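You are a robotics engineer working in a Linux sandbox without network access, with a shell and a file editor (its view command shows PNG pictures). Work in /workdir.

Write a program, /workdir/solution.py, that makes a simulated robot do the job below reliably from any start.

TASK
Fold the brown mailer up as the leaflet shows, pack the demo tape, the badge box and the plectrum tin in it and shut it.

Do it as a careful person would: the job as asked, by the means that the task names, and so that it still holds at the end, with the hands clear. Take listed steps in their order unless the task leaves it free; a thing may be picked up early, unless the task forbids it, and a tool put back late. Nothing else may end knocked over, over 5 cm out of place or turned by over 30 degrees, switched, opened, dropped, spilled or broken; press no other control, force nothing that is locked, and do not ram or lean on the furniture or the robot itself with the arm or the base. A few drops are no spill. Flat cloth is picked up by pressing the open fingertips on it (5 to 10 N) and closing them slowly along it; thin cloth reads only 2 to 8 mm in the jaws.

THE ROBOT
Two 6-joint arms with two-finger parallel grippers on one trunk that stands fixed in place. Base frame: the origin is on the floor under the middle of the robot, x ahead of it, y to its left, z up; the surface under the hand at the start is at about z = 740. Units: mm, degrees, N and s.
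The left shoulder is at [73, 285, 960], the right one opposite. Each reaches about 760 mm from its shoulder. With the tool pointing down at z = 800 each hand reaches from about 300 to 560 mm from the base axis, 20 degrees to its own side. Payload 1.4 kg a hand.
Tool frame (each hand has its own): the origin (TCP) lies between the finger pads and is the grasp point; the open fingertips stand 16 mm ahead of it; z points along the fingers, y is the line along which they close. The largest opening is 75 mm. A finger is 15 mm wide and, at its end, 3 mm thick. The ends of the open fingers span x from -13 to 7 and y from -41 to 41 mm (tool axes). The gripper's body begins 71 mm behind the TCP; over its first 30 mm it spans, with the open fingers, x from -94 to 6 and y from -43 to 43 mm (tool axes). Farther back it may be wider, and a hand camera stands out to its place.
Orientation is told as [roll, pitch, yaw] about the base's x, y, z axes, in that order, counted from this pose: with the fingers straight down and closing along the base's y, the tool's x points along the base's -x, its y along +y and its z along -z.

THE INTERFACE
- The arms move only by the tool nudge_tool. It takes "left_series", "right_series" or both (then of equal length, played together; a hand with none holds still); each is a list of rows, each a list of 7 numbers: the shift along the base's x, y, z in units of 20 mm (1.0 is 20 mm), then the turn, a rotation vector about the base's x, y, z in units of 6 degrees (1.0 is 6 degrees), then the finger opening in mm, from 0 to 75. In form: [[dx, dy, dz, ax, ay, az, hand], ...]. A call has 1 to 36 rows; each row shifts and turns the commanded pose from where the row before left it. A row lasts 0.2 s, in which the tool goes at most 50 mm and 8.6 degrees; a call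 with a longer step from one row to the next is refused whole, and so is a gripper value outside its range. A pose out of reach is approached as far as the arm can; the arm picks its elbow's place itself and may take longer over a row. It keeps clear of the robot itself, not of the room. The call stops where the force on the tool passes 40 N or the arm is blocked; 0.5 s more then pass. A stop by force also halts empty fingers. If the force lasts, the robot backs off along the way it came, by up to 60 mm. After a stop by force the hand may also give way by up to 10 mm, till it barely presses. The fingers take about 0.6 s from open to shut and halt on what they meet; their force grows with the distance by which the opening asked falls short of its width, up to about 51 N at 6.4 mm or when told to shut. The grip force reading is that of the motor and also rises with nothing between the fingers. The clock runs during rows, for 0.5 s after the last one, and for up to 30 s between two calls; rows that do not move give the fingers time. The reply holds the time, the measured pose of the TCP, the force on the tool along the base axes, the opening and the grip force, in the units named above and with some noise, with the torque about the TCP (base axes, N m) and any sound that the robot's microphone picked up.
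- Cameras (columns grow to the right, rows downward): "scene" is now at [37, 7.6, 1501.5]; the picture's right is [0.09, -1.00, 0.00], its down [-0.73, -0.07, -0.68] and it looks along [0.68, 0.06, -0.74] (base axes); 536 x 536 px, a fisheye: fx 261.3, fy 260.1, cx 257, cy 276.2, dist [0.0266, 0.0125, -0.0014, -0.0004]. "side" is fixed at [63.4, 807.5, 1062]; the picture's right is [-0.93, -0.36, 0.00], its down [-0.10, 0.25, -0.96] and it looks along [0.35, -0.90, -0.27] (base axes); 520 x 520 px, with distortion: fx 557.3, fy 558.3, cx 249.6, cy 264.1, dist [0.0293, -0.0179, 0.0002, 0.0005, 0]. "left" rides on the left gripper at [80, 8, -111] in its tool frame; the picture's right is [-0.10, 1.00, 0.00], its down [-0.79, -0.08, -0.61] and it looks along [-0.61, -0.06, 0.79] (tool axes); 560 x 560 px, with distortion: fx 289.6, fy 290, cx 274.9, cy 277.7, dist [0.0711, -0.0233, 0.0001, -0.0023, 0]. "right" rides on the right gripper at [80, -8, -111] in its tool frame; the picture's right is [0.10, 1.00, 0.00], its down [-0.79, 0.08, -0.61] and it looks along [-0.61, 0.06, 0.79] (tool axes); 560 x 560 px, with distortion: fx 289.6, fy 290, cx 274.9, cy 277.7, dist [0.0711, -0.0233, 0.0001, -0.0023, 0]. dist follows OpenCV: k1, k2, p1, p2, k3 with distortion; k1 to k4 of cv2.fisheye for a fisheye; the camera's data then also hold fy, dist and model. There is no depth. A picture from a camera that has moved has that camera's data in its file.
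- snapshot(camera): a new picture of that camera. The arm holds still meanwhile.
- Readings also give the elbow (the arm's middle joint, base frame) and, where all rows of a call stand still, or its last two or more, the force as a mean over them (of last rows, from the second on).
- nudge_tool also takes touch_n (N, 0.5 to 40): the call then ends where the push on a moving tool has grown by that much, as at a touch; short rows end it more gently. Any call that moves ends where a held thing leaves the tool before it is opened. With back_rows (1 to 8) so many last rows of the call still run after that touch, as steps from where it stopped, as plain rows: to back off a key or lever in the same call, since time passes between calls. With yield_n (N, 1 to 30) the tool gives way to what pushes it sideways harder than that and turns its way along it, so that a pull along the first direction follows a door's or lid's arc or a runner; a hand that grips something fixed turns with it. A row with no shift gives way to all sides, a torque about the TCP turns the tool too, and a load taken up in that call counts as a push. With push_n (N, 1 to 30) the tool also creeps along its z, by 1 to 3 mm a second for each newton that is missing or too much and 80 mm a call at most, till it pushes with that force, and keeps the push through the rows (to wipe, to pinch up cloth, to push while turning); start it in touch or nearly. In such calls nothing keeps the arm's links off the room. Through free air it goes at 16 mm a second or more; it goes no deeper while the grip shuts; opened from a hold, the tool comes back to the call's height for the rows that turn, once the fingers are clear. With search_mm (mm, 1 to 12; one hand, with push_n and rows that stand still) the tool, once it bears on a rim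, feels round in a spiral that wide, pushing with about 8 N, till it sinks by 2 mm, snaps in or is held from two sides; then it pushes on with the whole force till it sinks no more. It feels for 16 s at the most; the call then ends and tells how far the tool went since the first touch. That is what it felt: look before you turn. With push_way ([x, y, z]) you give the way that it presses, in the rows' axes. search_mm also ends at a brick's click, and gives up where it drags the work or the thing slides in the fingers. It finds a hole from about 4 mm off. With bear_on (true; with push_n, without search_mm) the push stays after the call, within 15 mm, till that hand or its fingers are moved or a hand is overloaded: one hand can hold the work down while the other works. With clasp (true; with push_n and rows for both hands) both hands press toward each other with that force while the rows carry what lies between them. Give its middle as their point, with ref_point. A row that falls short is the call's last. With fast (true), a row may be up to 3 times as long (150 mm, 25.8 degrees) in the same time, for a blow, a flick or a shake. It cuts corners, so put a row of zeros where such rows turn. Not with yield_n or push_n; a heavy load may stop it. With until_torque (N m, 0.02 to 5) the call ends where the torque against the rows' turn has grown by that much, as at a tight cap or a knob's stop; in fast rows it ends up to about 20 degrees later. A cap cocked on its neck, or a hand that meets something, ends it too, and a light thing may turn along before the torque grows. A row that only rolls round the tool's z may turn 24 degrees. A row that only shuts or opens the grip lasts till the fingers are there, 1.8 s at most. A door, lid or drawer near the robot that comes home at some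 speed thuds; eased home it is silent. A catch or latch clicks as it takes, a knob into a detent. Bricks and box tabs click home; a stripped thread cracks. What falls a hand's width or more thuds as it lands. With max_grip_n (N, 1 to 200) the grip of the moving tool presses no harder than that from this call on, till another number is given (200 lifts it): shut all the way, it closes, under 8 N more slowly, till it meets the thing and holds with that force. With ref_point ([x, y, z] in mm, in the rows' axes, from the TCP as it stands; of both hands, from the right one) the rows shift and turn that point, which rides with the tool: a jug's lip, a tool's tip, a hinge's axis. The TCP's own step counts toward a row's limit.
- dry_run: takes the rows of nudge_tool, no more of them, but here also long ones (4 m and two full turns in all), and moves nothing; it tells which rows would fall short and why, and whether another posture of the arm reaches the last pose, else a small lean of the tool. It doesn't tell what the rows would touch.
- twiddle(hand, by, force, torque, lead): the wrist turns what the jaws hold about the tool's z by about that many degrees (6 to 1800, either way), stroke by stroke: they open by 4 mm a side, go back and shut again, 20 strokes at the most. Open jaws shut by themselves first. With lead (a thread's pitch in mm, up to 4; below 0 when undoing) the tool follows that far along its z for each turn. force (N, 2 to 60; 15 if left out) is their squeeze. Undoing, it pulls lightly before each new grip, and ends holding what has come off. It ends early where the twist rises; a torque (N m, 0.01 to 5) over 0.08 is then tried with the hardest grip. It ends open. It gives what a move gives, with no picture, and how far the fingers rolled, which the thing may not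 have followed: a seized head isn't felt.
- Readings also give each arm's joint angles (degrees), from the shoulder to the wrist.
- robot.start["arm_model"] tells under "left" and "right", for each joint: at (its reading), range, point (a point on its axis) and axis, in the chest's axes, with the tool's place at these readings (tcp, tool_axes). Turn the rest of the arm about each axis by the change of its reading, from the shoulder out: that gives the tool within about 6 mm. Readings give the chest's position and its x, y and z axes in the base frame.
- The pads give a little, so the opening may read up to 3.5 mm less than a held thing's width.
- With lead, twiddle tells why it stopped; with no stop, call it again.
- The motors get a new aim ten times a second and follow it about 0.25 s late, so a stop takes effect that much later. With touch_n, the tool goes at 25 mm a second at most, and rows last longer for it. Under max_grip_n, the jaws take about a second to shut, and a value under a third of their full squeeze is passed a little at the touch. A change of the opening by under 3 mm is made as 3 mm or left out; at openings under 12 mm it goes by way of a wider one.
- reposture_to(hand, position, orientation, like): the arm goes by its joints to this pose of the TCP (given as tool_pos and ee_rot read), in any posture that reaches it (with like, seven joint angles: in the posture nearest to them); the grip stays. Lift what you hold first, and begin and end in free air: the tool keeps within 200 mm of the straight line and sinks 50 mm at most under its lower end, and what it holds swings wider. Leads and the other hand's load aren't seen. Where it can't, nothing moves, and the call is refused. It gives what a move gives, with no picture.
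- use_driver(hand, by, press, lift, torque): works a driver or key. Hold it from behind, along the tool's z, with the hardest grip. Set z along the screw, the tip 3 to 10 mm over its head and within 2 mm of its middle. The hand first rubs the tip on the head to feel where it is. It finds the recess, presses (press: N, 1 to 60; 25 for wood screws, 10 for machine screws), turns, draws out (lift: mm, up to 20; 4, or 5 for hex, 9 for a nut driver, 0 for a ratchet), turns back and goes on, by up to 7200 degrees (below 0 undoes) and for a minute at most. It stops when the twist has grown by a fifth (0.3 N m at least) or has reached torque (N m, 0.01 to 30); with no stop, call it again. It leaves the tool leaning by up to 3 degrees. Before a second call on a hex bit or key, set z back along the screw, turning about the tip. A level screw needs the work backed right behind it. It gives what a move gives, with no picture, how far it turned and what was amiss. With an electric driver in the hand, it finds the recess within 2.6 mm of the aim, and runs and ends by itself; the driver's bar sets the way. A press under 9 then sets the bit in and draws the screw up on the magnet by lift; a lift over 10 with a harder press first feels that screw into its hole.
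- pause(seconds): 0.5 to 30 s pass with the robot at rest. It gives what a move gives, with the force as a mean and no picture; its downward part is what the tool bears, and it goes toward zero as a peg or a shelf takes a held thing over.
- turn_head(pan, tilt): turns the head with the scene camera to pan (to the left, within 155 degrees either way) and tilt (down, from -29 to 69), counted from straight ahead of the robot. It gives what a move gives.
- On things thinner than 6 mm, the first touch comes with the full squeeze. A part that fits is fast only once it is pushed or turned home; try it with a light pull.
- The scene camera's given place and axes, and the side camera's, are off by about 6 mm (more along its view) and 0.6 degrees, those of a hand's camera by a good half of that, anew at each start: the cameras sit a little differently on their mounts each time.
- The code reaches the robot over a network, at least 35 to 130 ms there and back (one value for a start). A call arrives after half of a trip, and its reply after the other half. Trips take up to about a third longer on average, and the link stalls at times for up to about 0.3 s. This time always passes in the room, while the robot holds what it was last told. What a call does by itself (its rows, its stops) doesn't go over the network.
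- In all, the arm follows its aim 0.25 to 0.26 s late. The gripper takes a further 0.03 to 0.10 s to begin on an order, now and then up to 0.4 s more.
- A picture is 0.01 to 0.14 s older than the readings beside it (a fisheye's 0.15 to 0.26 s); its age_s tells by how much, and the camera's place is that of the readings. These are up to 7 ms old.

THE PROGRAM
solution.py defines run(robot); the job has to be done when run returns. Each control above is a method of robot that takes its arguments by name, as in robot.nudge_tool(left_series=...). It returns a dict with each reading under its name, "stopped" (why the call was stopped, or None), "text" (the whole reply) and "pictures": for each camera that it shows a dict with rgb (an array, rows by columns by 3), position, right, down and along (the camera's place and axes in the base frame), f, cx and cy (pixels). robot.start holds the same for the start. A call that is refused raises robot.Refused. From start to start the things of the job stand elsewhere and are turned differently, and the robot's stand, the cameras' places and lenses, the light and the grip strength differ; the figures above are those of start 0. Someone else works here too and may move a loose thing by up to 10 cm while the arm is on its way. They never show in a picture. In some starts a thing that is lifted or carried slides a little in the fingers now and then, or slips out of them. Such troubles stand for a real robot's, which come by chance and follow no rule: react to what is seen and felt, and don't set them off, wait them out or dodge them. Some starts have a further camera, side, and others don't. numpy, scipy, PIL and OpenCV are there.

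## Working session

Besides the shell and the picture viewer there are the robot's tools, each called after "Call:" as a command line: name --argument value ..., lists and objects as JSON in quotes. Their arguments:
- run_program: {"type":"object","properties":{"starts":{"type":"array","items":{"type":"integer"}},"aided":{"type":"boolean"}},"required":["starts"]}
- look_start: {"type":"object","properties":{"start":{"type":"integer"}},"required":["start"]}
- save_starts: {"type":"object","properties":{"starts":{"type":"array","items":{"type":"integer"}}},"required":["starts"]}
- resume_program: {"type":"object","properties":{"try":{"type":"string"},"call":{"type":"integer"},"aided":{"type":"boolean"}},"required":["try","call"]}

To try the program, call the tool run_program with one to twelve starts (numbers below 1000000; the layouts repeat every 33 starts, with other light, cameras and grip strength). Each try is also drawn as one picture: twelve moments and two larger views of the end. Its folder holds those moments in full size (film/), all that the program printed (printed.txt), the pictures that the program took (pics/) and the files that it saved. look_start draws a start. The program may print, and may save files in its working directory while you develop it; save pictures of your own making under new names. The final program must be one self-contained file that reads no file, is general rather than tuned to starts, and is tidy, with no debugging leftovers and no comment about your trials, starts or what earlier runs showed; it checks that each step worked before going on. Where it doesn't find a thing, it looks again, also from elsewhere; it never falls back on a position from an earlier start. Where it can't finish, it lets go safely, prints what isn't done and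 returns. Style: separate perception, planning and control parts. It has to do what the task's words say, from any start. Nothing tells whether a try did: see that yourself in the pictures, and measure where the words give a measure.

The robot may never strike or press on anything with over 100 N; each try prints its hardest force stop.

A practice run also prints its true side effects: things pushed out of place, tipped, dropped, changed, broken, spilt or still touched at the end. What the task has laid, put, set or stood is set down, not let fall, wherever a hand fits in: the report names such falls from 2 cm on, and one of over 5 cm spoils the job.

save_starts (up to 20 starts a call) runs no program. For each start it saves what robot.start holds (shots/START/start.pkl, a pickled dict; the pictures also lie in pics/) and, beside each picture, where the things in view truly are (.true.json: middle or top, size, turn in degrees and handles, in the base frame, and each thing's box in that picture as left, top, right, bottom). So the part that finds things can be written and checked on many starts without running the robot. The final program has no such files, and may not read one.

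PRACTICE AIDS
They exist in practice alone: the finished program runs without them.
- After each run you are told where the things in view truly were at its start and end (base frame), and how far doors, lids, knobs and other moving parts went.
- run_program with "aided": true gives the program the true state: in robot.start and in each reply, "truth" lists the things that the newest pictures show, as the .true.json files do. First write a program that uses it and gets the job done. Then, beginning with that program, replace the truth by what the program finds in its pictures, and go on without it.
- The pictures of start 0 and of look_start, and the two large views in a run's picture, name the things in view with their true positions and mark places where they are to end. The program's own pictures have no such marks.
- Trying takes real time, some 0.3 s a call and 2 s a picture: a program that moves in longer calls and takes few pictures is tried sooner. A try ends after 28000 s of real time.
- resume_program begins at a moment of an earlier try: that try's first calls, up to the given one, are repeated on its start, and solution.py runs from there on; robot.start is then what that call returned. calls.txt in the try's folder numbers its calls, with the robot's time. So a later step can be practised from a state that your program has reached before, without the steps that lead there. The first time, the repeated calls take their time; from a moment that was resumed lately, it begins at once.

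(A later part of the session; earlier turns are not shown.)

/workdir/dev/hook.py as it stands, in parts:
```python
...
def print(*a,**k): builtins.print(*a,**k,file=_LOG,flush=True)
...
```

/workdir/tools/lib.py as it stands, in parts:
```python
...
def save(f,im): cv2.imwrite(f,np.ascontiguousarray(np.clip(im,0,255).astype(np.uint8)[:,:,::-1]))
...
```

Call:
run_program --starts '[100,101,102,103,104,105,106,107]' --aided false

```text
start 100: the program ran to its end; ended at 894 s after 456 calls; force stops 0; side effects: none; picture: runs/110_start100/film.png
truly, at the start (base frame, mm): brown mailer middle [424.0, 29.0, 741.0], turned 52.0 degrees; demo tape middle [439.0, 297.0, 775.0], turned -47.0 degrees; brown mailer inside top [421.0, 31.0, 743.0], turned 52.0 degrees; badge box middle [295.0, -312.0, 749.0], turned 138.0 degrees; plectrum tin middle [546.0, -347.0, 748.0], turned 52.0 degrees; brown mailer back wall middle [351.0, 86.0, 741.0], turned to -0.0 degrees (shut 90.0, open 0.0); brown mailer lid middle [279.0, 143.0, 741.0], turned to -0.0 degrees (shut 90.0, open 0.0); brown mailer left back ear middle [282.0, -3.0, 741.0], turned to 0.0 degrees (shut 90.0, open 0.0); brown mailer left lid wing middle [214.0, 59.0, 741.0], turned to 0.0 degrees (shut 90.0, open 0.0); brown mailer right back ear middle [422.0, 174.0, 741.0], turned to 0.0 degrees (shut 90.0, open 0.0); brown mailer right lid wing middle [346.0, 226.0, 741.0], turned to 0.0 degrees (shut 90.0, open 0.0); brown mailer left outer wall middle [345.0, -72.0, 741.0], turned to -0.0 degrees (shut 90.0, open 0.0); brown mailer tuck flap middle [211.0, 197.0, 741.0], turned to -0.0 degrees (shut 90.0, open 0.0); brown mailer left inner wall middle [296.0, -134.0, 741.0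], turned to 0.0 degrees (shut 90.0, open 0.0); brown mailer left wall top middle [320.0, -103.0, 741.0], turned to 0.0 degrees (shut 90.0, open 0.0); brown mailer right outer wall middle [503.0, 129.0, 741.0], turned to -0.0 degrees (shut 90.0, open 0.0)
truly, at the end (base frame, mm): brown mailer middle [420.0, -8.0, 741.0], turned -90.0 degrees; demo tape middle [451.0, -7.0, 778.0], turned -90.0 degrees; brown mailer inside top [424.0, -8.0, 743.0], turned -90.0 degrees; badge box middle [407.0, -39.0, 752.0], turned 179.0 degrees; plectrum tin middle [406.0, 23.0, 751.0], turned 0.0 degrees; brown mailer right wall top middle [421.0, -95.0, 815.0], turned to 89.2 degrees (shut 90.0, open 0.0); brown mailer left wall top middle [420.0, 80.0, 814.0], turned to 93.3 degrees (shut 90.0, open 0.0)
truly, parts that move: brown mailer back wall turns from 90 (shut) to 0 (open) degrees: -0 at the start, -0 to 148.5 on the way, 91 at the end; brown mailer lid turns from 90 (shut) to 0 (open) degrees: -0 at the start, -93.9 to 89.3 on the way, 89.1 at the end; brown mailer left back ear turns from 90 (shut) to 0 (open) degrees: 0 at the start, -27.9 to 151.6 on the way, 90 at the end; brown mailer left lid wing turns from 90 (shut) to 0 (open) degrees: 0 at the start, -1.6 to 172 on the way, 98.8 at the end; brown mailer right back ear turns from 90 (shut) to 0 (open) degrees: 0 at the start, -11 to 150.8 on the way, 89.5 at the end; brown mailer right lid wing turns from 90 (shut) to 0 (open) degrees: 0 at the start, -1.6 to 172 on the way, 98 at the end; brown mailer left outer wall turns from 90 (shut) to 0 (open) degrees: -0 at the start, -2 to 90.3 on the way, 89.6 at the end; brown mailer tuck flap turns from 90 (shut) to 0 (open) degrees: -0 at the start, -1.2 to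 113.9 on the way, 90.6 at the end
The mailer is folded, packed and shut.

start 101: the program ran to its end; ended at 933 s after 496 calls; force stops 0; side effects: none; picture: runs/110_start101/film.png
truly, at the start (base frame, mm): brown mailer middle [305.0, -168.0, 741.0], turned -119.0 degrees; demo tape middle [292.0, 231.0, 775.0], turned -52.0 degrees; brown mailer inside top [308.0, -170.0, 743.0], turned -119.0 degrees; badge box middle [288.0, -526.0, 749.0], turned 32.0 degrees; plectrum tin middle [479.0, -536.0, 748.0], turned 40.0 degrees; brown mailer left front ear middle [279.0, -25.0, 741.0], turned to -0.0 degrees (shut 90.0, open 0.0); brown mailer left wall top middle [386.0, -22.0, 741.0], turned to 0.0 degrees (shut 90.0, open 0.0); brown mailer left outer wall middle [367.0, -57.0, 741.0], turned to -0.0 degrees (shut 90.0, open 0.0); brown mailer left inner wall middle [405.0, 12.0, 741.0], turned to 0.0 degrees (shut 90.0, open 0.0); brown mailer front wall middle [224.0, -123.0, 741.0], turned to -0.0 degrees (shut 90.0, open 0.0); brown mailer right back ear middle [330.0, -311.0, 741.0], turned to 0.0 degrees (shut 90.0, open 0.0); brown mailer right inner wall middle [204.0, -349.0, 741.0], turned to 0.0 degrees (shut 90.0, open 0.0); brown mailer right wall top middle [223.0, -314.0, 741.0], turned to 0.0 degrees (shut 90.0, open 0.0); brown mailer right lid wing middle [413.0, -351.0, 741.0], turned to 0.0 degrees (shut 90.0, open 0.0); brown mailer right outer wall middle [243.0, -279.0, 741.0], turned to -0.0 degrees (shut 90.0, open 0.0); brown mailer left back ear middle [439.0, -114.0, 741.0], turned to 0.0 degrees (shut 90.0, open 0.0)
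truly, at the end (base frame, mm): brown mailer middle [427.0, 4.0, 741.0], turned -89.0 degrees; demo tape middle [455.0, 7.0, 778.0], turned -89.0 degrees; brown mailer inside top [431.0, 4.0, 743.0], turned -89.0 degrees; badge box middle [411.0, -23.0, 752.0], turned 0.0 degrees; plectrum tin middle [412.0, 33.0, 751.0], turned 1.0 degrees; brown mailer left wall top middle [426.0, 92.0, 815.0], turned to 88.5 degrees (shut 90.0, open 0.0); brown mailer right wall top middle [428.0, -83.0, 815.0], turned to 87.6 degrees (shut 90.0, open 0.0)
truly, parts that move: brown mailer left front ear turns from 90 (shut) to 0 (open) degrees: -0 at the start, -63.1 to 152.1 on the way, 89.5 at the end; brown mailer left wall top turns from 90 (shut) to 0 (open) degrees: 0 at the start, -0.4 to 99.3 on the way, 88.5 at the end; brown mailer left outer wall turns from 90 (shut) to 0 (open) degrees: -0 at the start, -0.3 to 90.3 on the way, 89.6 at the end; brown mailer left inner wall turns from 90 (shut) to 0 (open) degrees: 0 at the start, -0.1 to 110.5 on the way, 90.9 at the end; brown mailer front wall turns from 90 (shut) to 0 (open) degrees: -0 at the start, -0 to 156.9 on the way, 89.4 at the end; brown mailer right back ear turns from 90 (shut) to 0 (open) degrees: 0 at the start, -26.8 to 152.4 on the way, 89.5 at the end; brown mailer right inner wall turns from 90 (shut) to 0 (open) degrees: 0 at the start, -0.3 to 111.4 on the way, 91.8 at the end; brown mailer right wall top turns from 90 (shut) to 0 (open) degrees: 0 at the start, -0.5 to 98.9 on the way, 87.6 at the end
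The mailer is folded, packed and shut.

start 102: the program ran to its end; ended at 1029 s after 523 calls; force stops 0; side effects: none; picture: runs/110_start102/film.png
truly, at the start (base frame, mm): brown mailer middle [338.0, -43.0, 741.0], turned -92.0 degrees; demo tape middle [496.0, 245.0, 775.0], turned -115.0 degrees; brown mailer inside top [342.0, -43.0, 743.0], turned -92.0 degrees; badge box middle [417.0, -446.0, 749.0], turned 152.0 degrees; plectrum tin middle [428.0, -288.0, 748.0], turned 144.0 degrees; brown mailer right inner wall middle [330.0, -249.0, 741.0], turned to 0.0 degrees (shut 90.0, open 0.0); brown mailer left front ear middle [251.0, 73.0, 741.0], turned to -0.0 degrees (shut 90.0, open 0.0); brown mailer right wall top middle [331.0, -210.0, 741.0], turned to 0.0 degrees (shut 90.0, open 0.0); brown mailer left outer wall middle [343.0, 85.0, 741.0], turned to -0.0 degrees (shut 90.0, open 0.0); brown mailer left wall top middle [345.0, 125.0, 741.0], turned to 0.0 degrees (shut 90.0, open 0.0); brown mailer front wall middle [245.0, -39.0, 741.0], turned to -0.0 degrees (shut 90.0, open 0.0); brown mailer right outer wall middle [333.0, -170.0, 741.0], turned to -0.0 degrees (shut 90.0, open 0.0); brown mailer left inner wall middle [346.0, 164.0, 741.0], turned to 0.0 degrees (shut 90.0, open 0.0); brown mailer right back ear middle [425.0, -159.0, 741.0], turned to 0.0 degrees (shut 90.0, open 0.0); brown mailer left back ear middle [434.0, 66.0, 741.0], turned to 0.0 degrees (shut 90.0, open 0.0); brown mailer right front ear middle [242.0, -152.0, 741.0], turned to -0.0 degrees (shut 90.0, open 0.0)
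truly, at the end (base frame, mm): brown mailer middle [426.0, -6.0, 741.0], turned -89.0 degrees; demo tape middle [458.0, -1.0, 778.0], turned -90.0 degrees; brown mailer inside top [430.0, -6.0, 743.0], turned -89.0 degrees; badge box middle [412.0, -37.0, 752.0], turned -180.0 degrees; plectrum tin middle [412.0, 24.0, 751.0], turned -179.0 degrees; brown mailer left wall top middle [425.0, 81.0, 815.0], turned to 88.8 degrees (shut 90.0, open 0.0); brown mailer right wall top middle [426.0, -94.0, 815.0], turned to 88.9 degrees (shut 90.0, open 0.0)
truly, parts that move: brown mailer right inner wall turns from 90 (shut) to 0 (open) degrees: 0 at the start, -0.1 to 107.2 on the way, 90.5 at the end; brown mailer left front ear turns from 90 (shut) to 0 (open) degrees: -0 at the start, -70.7 to 152.5 on the way, 89.5 at the end; brown mailer right wall top turns from 90 (shut) to 0 (open) degrees: 0 at the start, -0.5 to 99.5 on the way, 88.9 at the end; brown mailer left outer wall turns from 90 (shut) to 0 (open) degrees: -0 at the start, -1.2 to 90.3 on the way, 89.6 at the end; brown mailer left wall top turns from 90 (shut) to 0 (open) degrees: 0 at the start, -0.5 to 98.8 on the way, 88.8 at the end; brown mailer front wall turns from 90 (shut) to 0 (open) degrees: -0 at the start, -0 to 159.1 on the way, 89.3 at the end; brown mailer right outer wall turns from 90 (shut) to 0 (open) degrees: -0 at the start, -0.3 to 90.3 on the way, 89.6 at the end; brown mailer left inner wall turns from 90 (shut) to 0 (open) degrees: 0 at the start, 0 to 110.4 on the way, 91.1 at the end
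The mailer is folded, packed and shut.

start 103: the program ran to its end; ended at 904 s after 465 calls; force stops 0; side effects: none; picture: runs/110_start103/film.png
truly, at the start (base frame, mm): brown mailer middle [448.0, -73.0, 741.0], turned 111.0 degrees; demo tape middle [440.0, 376.0, 775.0], turned -56.0 degrees; brown mailer inside top [444.0, -74.0, 743.0], turned 111.0 degrees; badge box middle [223.0, -347.0, 749.0], turned 157.0 degrees; plectrum tin middle [409.0, -310.0, 748.0], turned -97.0 degrees; brown mailer left lid wing middle [314.0, -238.0, 741.0], turned to 0.0 degrees (shut 90.0, open 0.0); brown mailer left back ear middle [402.0, -211.0, 741.0], turned to 0.0 degrees (shut 90.0, open 0.0); brown mailer lid middle [275.0, -138.0, 741.0], turned to -0.0 degrees (shut 90.0, open 0.0); brown mailer tuck flap middle [193.0, -169.0, 741.0], turned to -0.0 degrees (shut 90.0, open 0.0); brown mailer right back ear middle [322.0, 0.0, 741.0], turned to 0.0 degrees (shut 90.0, open 0.0); brown mailer back wall middle [361.0, -106.0, 741.0], turned to -0.0 degrees (shut 90.0, open 0.0); brown mailer right inner wall middle [375.0, 120.0, 741.0], turned to 0.0 degrees (shut 90.0, open 0.0); brown mailer right lid wing middle [238.0, -38.0, 741.0], turned to 0.0 degrees (shut 90.0, open 0.0); brown mailer right wall top middle [389.0, 84.0, 741.0], turned to 0.0 degrees (shut 90.0, open 0.0); brown mailer right outer wall middle [403.0, 46.0, 741.0], turned to -0.0 degrees (shut 90.0, open 0.0); brown mailer left outer wall middle [493.0, -192.0, 741.0], turned to -0.0 degrees (shut 90.0, open 0.0)
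truly, at the end (base frame, mm): brown mailer middle [423.0, 3.0, 741.0], turned -90.0 degrees; demo tape middle [451.0, 1.0, 778.0], turned -90.0 degrees; brown mailer inside top [427.0, 3.0, 743.0], turned -90.0 degrees; badge box middle [408.0, -27.0, 752.0], turned -180.0 degrees; plectrum tin middle [407.0, 34.0, 751.0], turned 1.0 degrees; brown mailer left wall top middle [423.0, 90.0, 814.0], turned to 92.0 degrees (shut 90.0, open 0.0); brown mailer right wall top middle [423.0, -85.0, 815.0], turned to 88.0 degrees (shut 90.0, open 0.0)
truly, parts that move: brown mailer left lid wing turns from 90 (shut) to 0 (open) degrees: 0 at the start, -1.3 to 155.5 on the way, 89.2 at the end; brown mailer left back ear turns from 90 (shut) to 0 (open) degrees: 0 at the start, -10.3 to 150.6 on the way, 89.5 at the end; brown mailer lid turns from 90 (shut) to 0 (open) degrees: -0 at the start, -92.3 to 89.5 on the way, 89.3 at the end; brown mailer tuck flap turns from 90 (shut) to 0 (open) degrees: -0 at the start, -1.2 to 111.3 on the way, 90.4 at the end; brown mailer right back ear turns from 90 (shut) to 0 (open) degrees: 0 at the start, -26.9 to 152.1 on the way, 89.5 at the end; brown mailer back wall turns from 90 (shut) to 0 (open) degrees: -0 at the start, -0 to 147.8 on the way, 90.8 at the end; brown mailer right inner wall turns from 90 (shut) to 0 (open) degrees: 0 at the start, -0.1 to 109.8 on the way, 91.5 at the end; brown mailer right lid wing turns from 90 (shut) to 0 (open) degrees: 0 at the start, -1.6 to 172 on the way, 99.5 at the end
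The mailer is folded, packed and shut.

start 104: the program ran to its end; ended at 962 s after 512 calls; force stops 0; side effects: none; picture: runs/110_start104/film.png
truly, at the start (base frame, mm): brown mailer middle [392.0, -114.0, 741.0], turned -111.0 degrees; demo tape middle [472.0, 291.0, 775.0], turned -86.0 degrees; brown mailer inside top [396.0, -116.0, 743.0], turned -111.0 degrees; badge box middle [475.0, -306.0, 749.0], turned 123.0 degrees; plectrum tin middle [487.0, -443.0, 748.0], turned -3.0 degrees; brown mailer right wall top middle [333.0, -271.0, 742.0], turned to 0.0 degrees (shut 90.0, open 0.0); brown mailer right outer wall middle [347.0, -234.0, 741.0], turned to 0.0 degrees (shut 90.0, open 0.0); brown mailer right inner wall middle [319.0, -308.0, 742.0], turned to 0.0 degrees (shut 90.0, open 0.0); brown mailer right front ear middle [267.0, -187.0, 741.0], turned to 0.0 degrees (shut 90.0, open 0.0); brown mailer left front ear middle [346.0, 24.0, 741.0], turned to -0.0 degrees (shut 90.0, open 0.0); brown mailer right back ear middle [438.0, -252.0, 741.0], turned to 0.0 degrees (shut 90.0, open 0.0); brown mailer front wall middle [305.0, -82.0, 741.0], turned to -0.0 degrees (shut 90.0, open 0.0); brown mailer left outer wall middle [437.0, 5.0, 741.0], turned to -0.0 degrees (shut 90.0, open 0.0); brown mailer left wall top middle [451.0, 42.0, 741.0], turned to 0.0 degrees (shut 90.0, open 0.0); brown mailer back wall middle [479.0, -147.0, 741.0], turned to 0.0 degrees (shut 90.0, open 0.0); brown mailer left inner wall middle [465.0, 79.0, 741.0], turned to 0.0 degrees (shut 90.0, open 0.0)
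truly, at the end (base frame, mm): brown mailer middle [423.0, 10.0, 741.0], turned -90.0 degrees; demo tape middle [453.0, 10.0, 778.0], turned -89.0 degrees; brown mailer inside top [427.0, 10.0, 743.0], turned -90.0 degrees; badge box middle [409.0, -22.0, 752.0], turned -180.0 degrees; plectrum tin middle [408.0, 39.0, 751.0], turned 0.0 degrees; brown mailer left wall top middle [423.0, 97.0, 815.0], turned to 89.9 degrees (shut 90.0, open 0.0); brown mailer right wall top middle [424.0, -78.0, 815.0], turned to 89.1 degrees (shut 90.0, open 0.0)
truly, parts that move: brown mailer right wall top turns from 90 (shut) to 0 (open) degrees: 0 at the start, -0.4 to 99.3 on the way, 89.1 at the end; brown mailer right outer wall turns from 90 (shut) to 0 (open) degrees: 0 at the start, -1.8 to 90.3 on the way, 89.6 at the end; brown mailer right inner wall turns from 90 (shut) to 0 (open) degrees: 0 at the start, -0.5 to 106.4 on the way, 90.3 at the end; brown mailer right front ear turns from 90 (shut) to 0 (open) degrees: 0 at the start, -69.4 to 152.4 on the way, 89.5 at the end; brown mailer left front ear turns from 90 (shut) to 0 (open) degrees: -0 at the start, -69.4 to 152.7 on the way, 89.5 at the end; brown mailer right back ear turns from 90 (shut) to 0 (open) degrees: 0 at the start, -23 to 151.5 on the way, 89.5 at the end; brown mailer front wall turns from 90 (shut) to 0 (open) degrees: -0 at the start, -0 to 158.7 on the way, 89.3 at the end; brown mailer left outer wall turns from 90 (shut) to 0 (open) degrees: -0 at the start, -0.2 to 90.3 on the way, 89.6 at the end
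The mailer is folded, packed and shut.

start 105: the program ran to its end; ended at 1003 s after 508 calls; force stops 0; side effects: none; picture: runs/110_start105/film.png
truly, at the start (base frame, mm): brown mailer middle [420.0, 97.0, 741.0], turned -114.0 degrees; demo tape middle [488.0, 415.0, 775.0], turned -112.0 degrees; brown mailer inside top [423.0, 96.0, 743.0], turned -114.0 degrees; badge box middle [318.0, -329.0, 749.0], turned -168.0 degrees; plectrum tin middle [438.0, -154.0, 748.0], turned 126.0 degrees; brown mailer left front ear middle [382.0, 238.0, 741.0], turned to -0.0 degrees (shut 90.0, open 0.0); brown mailer front wall middle [335.0, 135.0, 741.0], turned to -0.0 degrees (shut 90.0, open 0.0); brown mailer right inner wall middle [335.0, -91.0, 741.0], turned to 0.0 degrees (shut 90.0, open 0.0); brown mailer right wall top middle [351.0, -55.0, 741.0], turned to 0.0 degrees (shut 90.0, open 0.0); brown mailer left outer wall middle [472.0, 213.0, 741.0], turned to -0.0 degrees (shut 90.0, open 0.0); brown mailer right front ear middle [290.0, 32.0, 741.0], turned to -0.0 degrees (shut 90.0, open 0.0); brown mailer right outer wall middle [367.0, -19.0, 741.0], turned to -0.0 degrees (shut 90.0, open 0.0); brown mailer left wall top middle [488.0, 250.0, 741.0], turned to 0.0 degrees (shut 90.0, open 0.0); brown mailer left inner wall middle [505.0, 285.0, 741.0], turned to 0.0 degrees (shut 90.0, open 0.0); brown mailer right back ear middle [457.0, -43.0, 741.0], turned to 0.0 degrees (shut 90.0, open 0.0); brown mailer left back ear middle [549.0, 162.0, 741.0], turned to 0.0 degrees (shut 90.0, open 0.0)
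truly, at the end (base frame, mm): brown mailer middle [427.0, 0.0, 741.0], turned -90.0 degrees; demo tape middle [458.0, -1.0, 778.0], turned -90.0 degrees; brown mailer inside top [431.0, 0.0, 743.0], turned -90.0 degrees; badge box middle [413.0, -32.0, 752.0], turned 179.0 degrees; plectrum tin middle [412.0, 28.0, 751.0], turned 180.0 degrees; brown mailer left wall top middle [427.0, 87.0, 815.0], turned to 89.9 degrees (shut 90.0, open 0.0); brown mailer right wall top middle [426.0, -88.0, 815.0], turned to 86.4 degrees (shut 90.0, open 0.0)
truly, parts that move: brown mailer left front ear turns from 90 (shut) to 0 (open) degrees: -0 at the start, -70.5 to 151.7 on the way, 89.5 at the end; brown mailer front wall turns from 90 (shut) to 0 (open) degrees: -0 at the start, -0 to 159 on the way, 89.4 at the end; brown mailer right inner wall turns from 90 (shut) to 0 (open) degrees: 0 at the start, -0.1 to 107.6 on the way, 93.1 at the end; brown mailer right wall top turns from 90 (shut) to 0 (open) degrees: 0 at the start, -0.4 to 99.2 on the way, 86.4 at the end; brown mailer left outer wall turns from 90 (shut) to 0 (open) degrees: -0 at the start, -1.4 to 90.3 on the way, 89.6 at the end; brown mailer right front ear turns from 90 (shut) to 0 (open) degrees: -0 at the start, -70.5 to 152.4 on the way, 89.5 at the end; brown mailer right outer wall turns from 90 (shut) to 0 (open) degrees: -0 at the start, -1.6 to 90.3 on the way, 89.6 at the end; brown mailer left wall top turns from 90 (shut) to 0 (open) degrees: 0 at the start, -0.4 to 99.4 on the way, 89.9 at the end
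The mailer is folded, packed and shut.

start 106: the program ran to its end; ended at 960 s after 506 calls; force stops 0; side effects: none; picture: runs/110_start106/film.png
truly, at the start (base frame, mm): brown mailer middle [419.0, 142.0, 741.0], turned -132.0 degrees; demo tape middle [341.0, 376.0, 775.0], turned -97.0 degrees; brown mailer inside top [422.0, 139.0, 743.0], turned -132.0 degrees; badge box middle [549.0, -192.0, 749.0], turned 78.0 degrees; plectrum tin middle [414.0, -287.0, 748.0], turned 51.0 degrees; brown mailer front wall middle [350.0, 204.0, 741.0], turned to 0.0 degrees (shut 90.0, open 0.0); brown mailer right inner wall middle [281.0, -12.0, 741.0], turned to 0.0 degrees (shut 90.0, open 0.0); brown mailer right wall top middle [307.0, 17.0, 741.0], turned to 0.0 degrees (shut 90.0, open 0.0); brown mailer right front ear middle [275.0, 119.0, 741.0], turned to -0.0 degrees (shut 90.0, open 0.0); brown mailer right back ear middle [412.0, -3.0, 741.0], turned to 0.0 degrees (shut 90.0, open 0.0); brown mailer right outer wall middle [334.0, 47.0, 741.0], turned to -0.0 degrees (shut 90.0, open 0.0); brown mailer left front ear middle [426.0, 287.0, 741.0], turned to -0.0 degrees (shut 90.0, open 0.0); brown mailer right lid wing middle [484.0, -61.0, 741.0], turned to 0.0 degrees (shut 90.0, open 0.0); brown mailer left outer wall middle [504.0, 236.0, 741.0], turned to -0.0 degrees (shut 90.0, open 0.0); brown mailer back wall middle [488.0, 79.0, 741.0], turned to -0.0 degrees (shut 90.0, open 0.0); brown mailer left wall top middle [531.0, 266.0, 741.0], turned to 0.0 degrees (shut 90.0, open 0.0)
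truly, at the end (base frame, mm): brown mailer middle [423.0, -3.0, 741.0], turned -90.0 degrees; demo tape middle [451.0, 0.0, 778.0], turned -89.0 degrees; brown mailer inside top [427.0, -3.0, 743.0], turned -90.0 degrees; badge box middle [410.0, -38.0, 752.0], turned 1.0 degrees; plectrum tin middle [410.0, 23.0, 751.0], turned 1.0 degrees; brown mailer right wall top middle [423.0, -91.0, 815.0], turned to 87.2 degrees (shut 90.0, open 0.0); brown mailer left wall top middle [423.0, 85.0, 815.0], turned to 89.8 degrees (shut 90.0, open 0.0)
truly, parts that move: brown mailer front wall turns from 90 (shut) to 0 (open) degrees: 0 at the start, 0 to 159.6 on the way, 89.4 at the end; brown mailer right inner wall turns from 90 (shut) to 0 (open) degrees: 0 at the start, -0.1 to 109.8 on the way, 92.2 at the end; brown mailer right wall top turns from 90 (shut) to 0 (open) degrees: 0 at the start, -0.5 to 99.2 on the way, 87.2 at the end; brown mailer right front ear turns from 90 (shut) to 0 (open) degrees: -0 at the start, -72.4 to 153.4 on the way, 89.5 at the end; brown mailer right back ear turns from 90 (shut) to 0 (open) degrees: 0 at the start, -25.8 to 151.1 on the way, 89.5 at the end; brown mailer right outer wall turns from 90 (shut) to 0 (open) degrees: -0 at the start, -0.5 to 90.3 on the way, 89.6 at the end; brown mailer left front ear turns from 90 (shut) to 0 (open) degrees: -0 at the start, -72.4 to 152.2 on the way, 89.5 at the end; brown mailer right lid wing turns from 90 (shut) to 0 (open) degrees: 0 at the start, -1.7 to 171.5 on the way, 96.8 at the end
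The mailer is folded, packed and shut.

start 107: the program ran to its end; ended at 892 s after 471 calls; force stops 1, the hardest at 40 N; side effects: none; picture: runs/110_start107/film.png
truly, at the start (base frame, mm): brown mailer middle [359.0, 59.0, 741.0], turned -91.0 degrees; demo tape middle [398.0, 386.0, 775.0], turned -100.0 degrees; brown mailer inside top [363.0, 59.0, 743.0], turned -91.0 degrees; badge box middle [272.0, -245.0, 749.0], turned 69.0 degrees; plectrum tin middle [244.0, -351.0, 748.0], turned 52.0 degrees; brown mailer right inner wall middle [356.0, -147.0, 741.0], turned to 0.0 degrees (shut 90.0, open 0.0); brown mailer left front ear middle [269.0, 173.0, 742.0], turned to -0.0 degrees (shut 90.0, open 0.0); brown mailer right wall top middle [356.0, -108.0, 741.0], turned to 0.0 degrees (shut 90.0, open 0.0); brown mailer left outer wall middle [360.0, 187.0, 741.0], turned to -0.0 degrees (shut 90.0, open 0.0); brown mailer front wall middle [266.0, 61.0, 742.0], turned to 0.0 degrees (shut 90.0, open 0.0); brown mailer left wall top middle [361.0, 227.0, 741.0], turned to 0.0 degrees (shut 90.0, open 0.0); brown mailer right outer wall middle [357.0, -68.0, 741.0], turned to -0.0 degrees (shut 90.0, open 0.0); brown mailer left inner wall middle [361.0, 266.0, 741.0], turned to 0.0 degrees (shut 90.0, open 0.0); brown mailer right back ear middle [449.0, -55.0, 741.0], turned to 0.0 degrees (shut 90.0, open 0.0); brown mailer left back ear middle [452.0, 171.0, 741.0], turned to 0.0 degrees (shut 90.0, open 0.0); brown mailer back wall middle [452.0, 58.0, 741.0], turned to 0.0 degrees (shut 90.0, open 0.0)
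truly, at the end (base frame, mm): brown mailer middle [431.0, 1.0, 741.0], turned -90.0 degrees; demo tape middle [463.0, 3.0, 778.0], turned -90.0 degrees; brown mailer inside top [435.0, 1.0, 743.0], turned -90.0 degrees; badge box middle [414.0, -29.0, 752.0], turned 0.0 degrees; plectrum tin middle [414.0, 28.0, 751.0], turned 0.0 degrees; brown mailer right wall top middle [431.0, -86.0, 815.0], turned to 88.6 degrees (shut 90.0, open 0.0); brown mailer left wall top middle [431.0, 89.0, 815.0], turned to 90.0 degrees (shut 90.0, open 0.0)
truly, parts that move: brown mailer right inner wall turns from 90 (shut) to 0 (open) degrees: 0 at the start, -0.5 to 111.3 on the way, 90.9 at the end; brown mailer left front ear turns from 90 (shut) to 0 (open) degrees: -0 at the start, -71.2 to 152.3 on the way, 89.5 at the end; brown mailer right wall top turns from 90 (shut) to 0 (open) degrees: 0 at the start, -0.5 to 99.3 on the way, 88.6 at the end; brown mailer left outer wall turns from 90 (shut) to 0 (open) degrees: -0 at the start, -2.4 to 90.3 on the way, 89.6 at the end; brown mailer front wall turns from 90 (shut) to 0 (open) degrees: 0 at the start, 0 to 159.2 on the way, 89.3 at the end; brown mailer left wall top turns from 90 (shut) to 0 (open) degrees: 0 at the start, -0.4 to 99.1 on the way, 90 at the end; brown mailer right outer wall turns from 90 (shut) to 0 (open) degrees: -0 at the start, -1.3 to 90.3 on the way, 89.6 at the end; brown mailer left inner wall turns from 90 (shut) to 0 (open) degrees: 0 at the start, 0 to 106.9 on the way, 89.5 at the end
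The mailer is folded, packed and shut.
```

View /workdir/runs/110_start100/film.png

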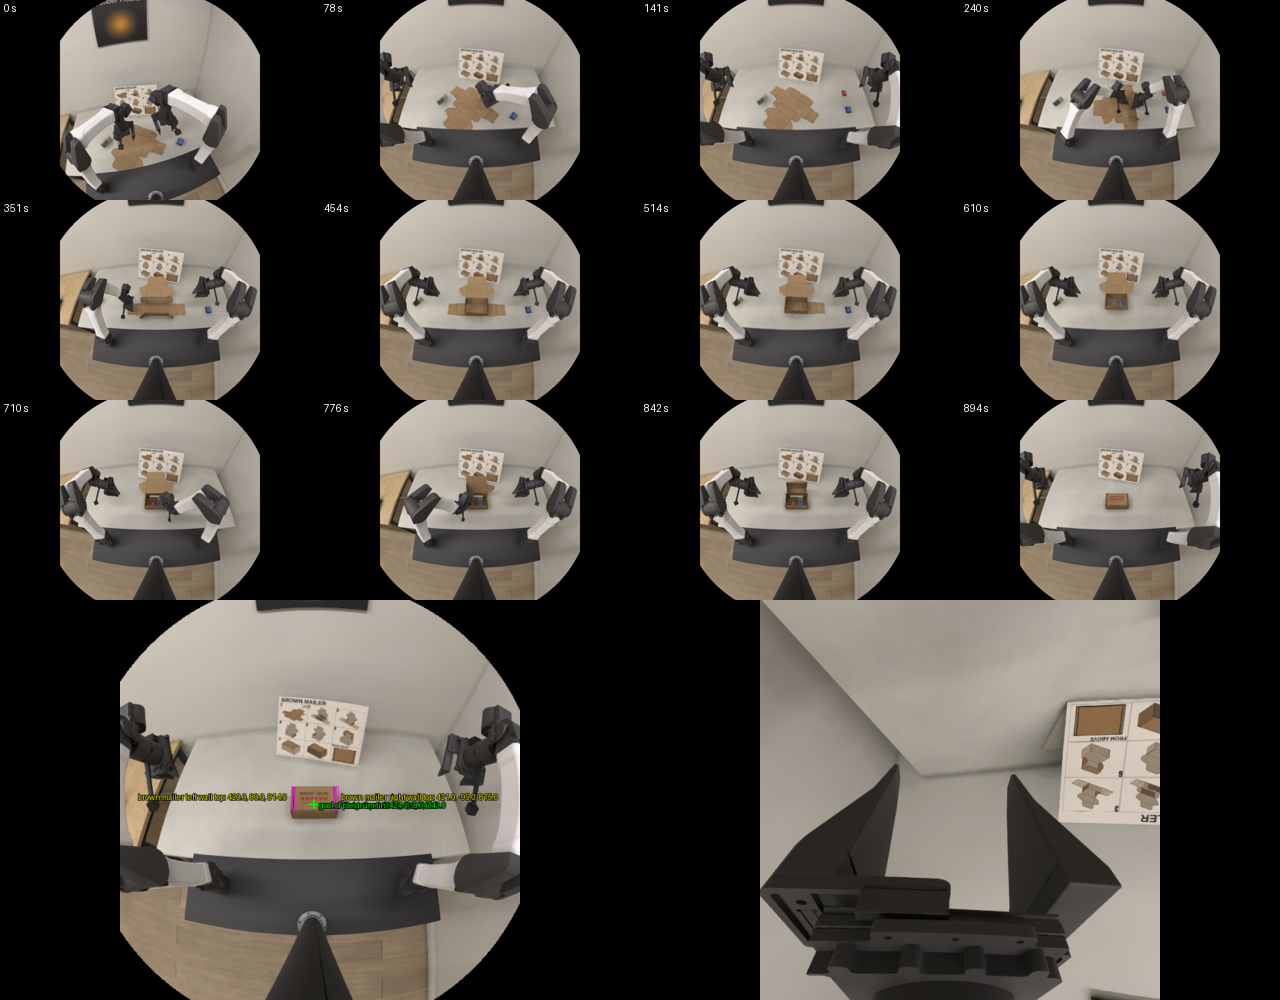

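```bash
cd /workdir && for s in 100 101 102 103 104 105 106 107; do echo "== $s"; cat runs/110_start$s/printed.txt; done; ls runs/110_start100 runs/110_start100/film; python3 -c "
from PIL import Image
import glob
print(Image.open('runs/110_start100/film.png').size)
for f in sorted(glob.glob('runs/110_start100/film/*')): print(f, Image.open(f).size if f.endswith('png') or f.endswith('jpg') else '')
"
```

```text
== 100
The mailer is folded, packed and shut.
== 101
The mailer is folded, packed and shut.
== 102
The mailer is folded, packed and shut.
== 103
The mailer is folded, packed and shut.
== 104
The mailer is folded, packed and shut.
== 105
The mailer is folded, packed and shut.
== 106
The mailer is folded, packed and shut.
== 107
The mailer is folded, packed and shut.
runs/110_start100:
calls.txt
film
film.png
pics
printed.txt
solution.py

runs/110_start100/film:
00_0s.png
01_78s.png
02_141s.png
03_240s.png
04_351s.png
05_454s.png
06_514s.png
07_610s.png
08_710s.png
09_776s.png
10_842s.png
11_894s.png
(1280, 1000)
runs/110_start100/film/00_0s.png (640, 400)
runs/110_start100/film/01_78s.png (640, 400)
runs/110_start100/film/02_141s.png (640, 400)
runs/110_start100/film/03_240s.png (640, 400)
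runs/110_start100/film/04_351s.png (640, 400)
runs/110_start100/film/05_454s.png (640, 400)
runs/110_start100/film/06_514s.png (640, 400)
runs/110_start100/film/07_610s.png (640, 400)
runs/110_start100/film/08_710s.png (640, 400)
runs/110_start100/film/09_776s.png (640, 400)
runs/110_start100/film/10_842s.png (640, 400)
runs/110_start100/film/11_894s.png (640, 400)
```

```bash
cd /workdir && ls runs/110_start100/pics | tail -6; cat > tools/ends.py <<'EOF'
import sys, glob
from PIL import Image, ImageDraw
run = sys.argv[1]
dirs = sorted(glob.glob(f'runs/{run}_start*'))
W = 320
sheet = Image.new('RGB', (W*4, W*((len(dirs)+3)//4)))
for i, d in enumerate(dirs):
    f = sorted(glob.glob(d + '/pics/*scene.png'))[-1]
    im = Image.open(f).convert('RGB')
    w, h = im.size
    im = im.crop((w//2-70, h//2-70, w//2+70, h//2+70)).resize((W, W), Image.LANCZOS)
    ImageDraw.Draw(im).text((4, 4), d.split('/')[-1] + ' ' + f.split('/')[-1], fill=(255, 0, 0))
    sheet.paste(im, (W*(i % 4), W*(i//4)))
sheet.save('/tmp/ends.png')
EOF
python3 tools/ends.py 110; for s in 100 101 102 103 104 105 106 107; do echo "== $s: $(grep -c -i thud runs/110_start$s/calls.txt) thuds"; grep -i -E "thud|stopp|left the tool|crack" runs/110_start$s/calls.txt | cut -c1-200 | head -5; done; tail -5 runs/110_start107/calls.txt | cut -c1-250
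```

```text
492_scene.json
492_scene.png
493_left.json
493_left.png
494_right.json
494_right.png
== 100: 0 thuds
== 101: 0 thuds
== 102: 0 thuds
== 103: 0 thuds
== 104: 0 thuds
== 105: 0 thuds
== 106: 0 thuds
== 107: 0 thuds
467 888.0 s nudge_tool
468 888.0 s snapshot
469 888.1 s snapshot
470 888.1 s snapshot
471 892.2 s nudge_tool
```

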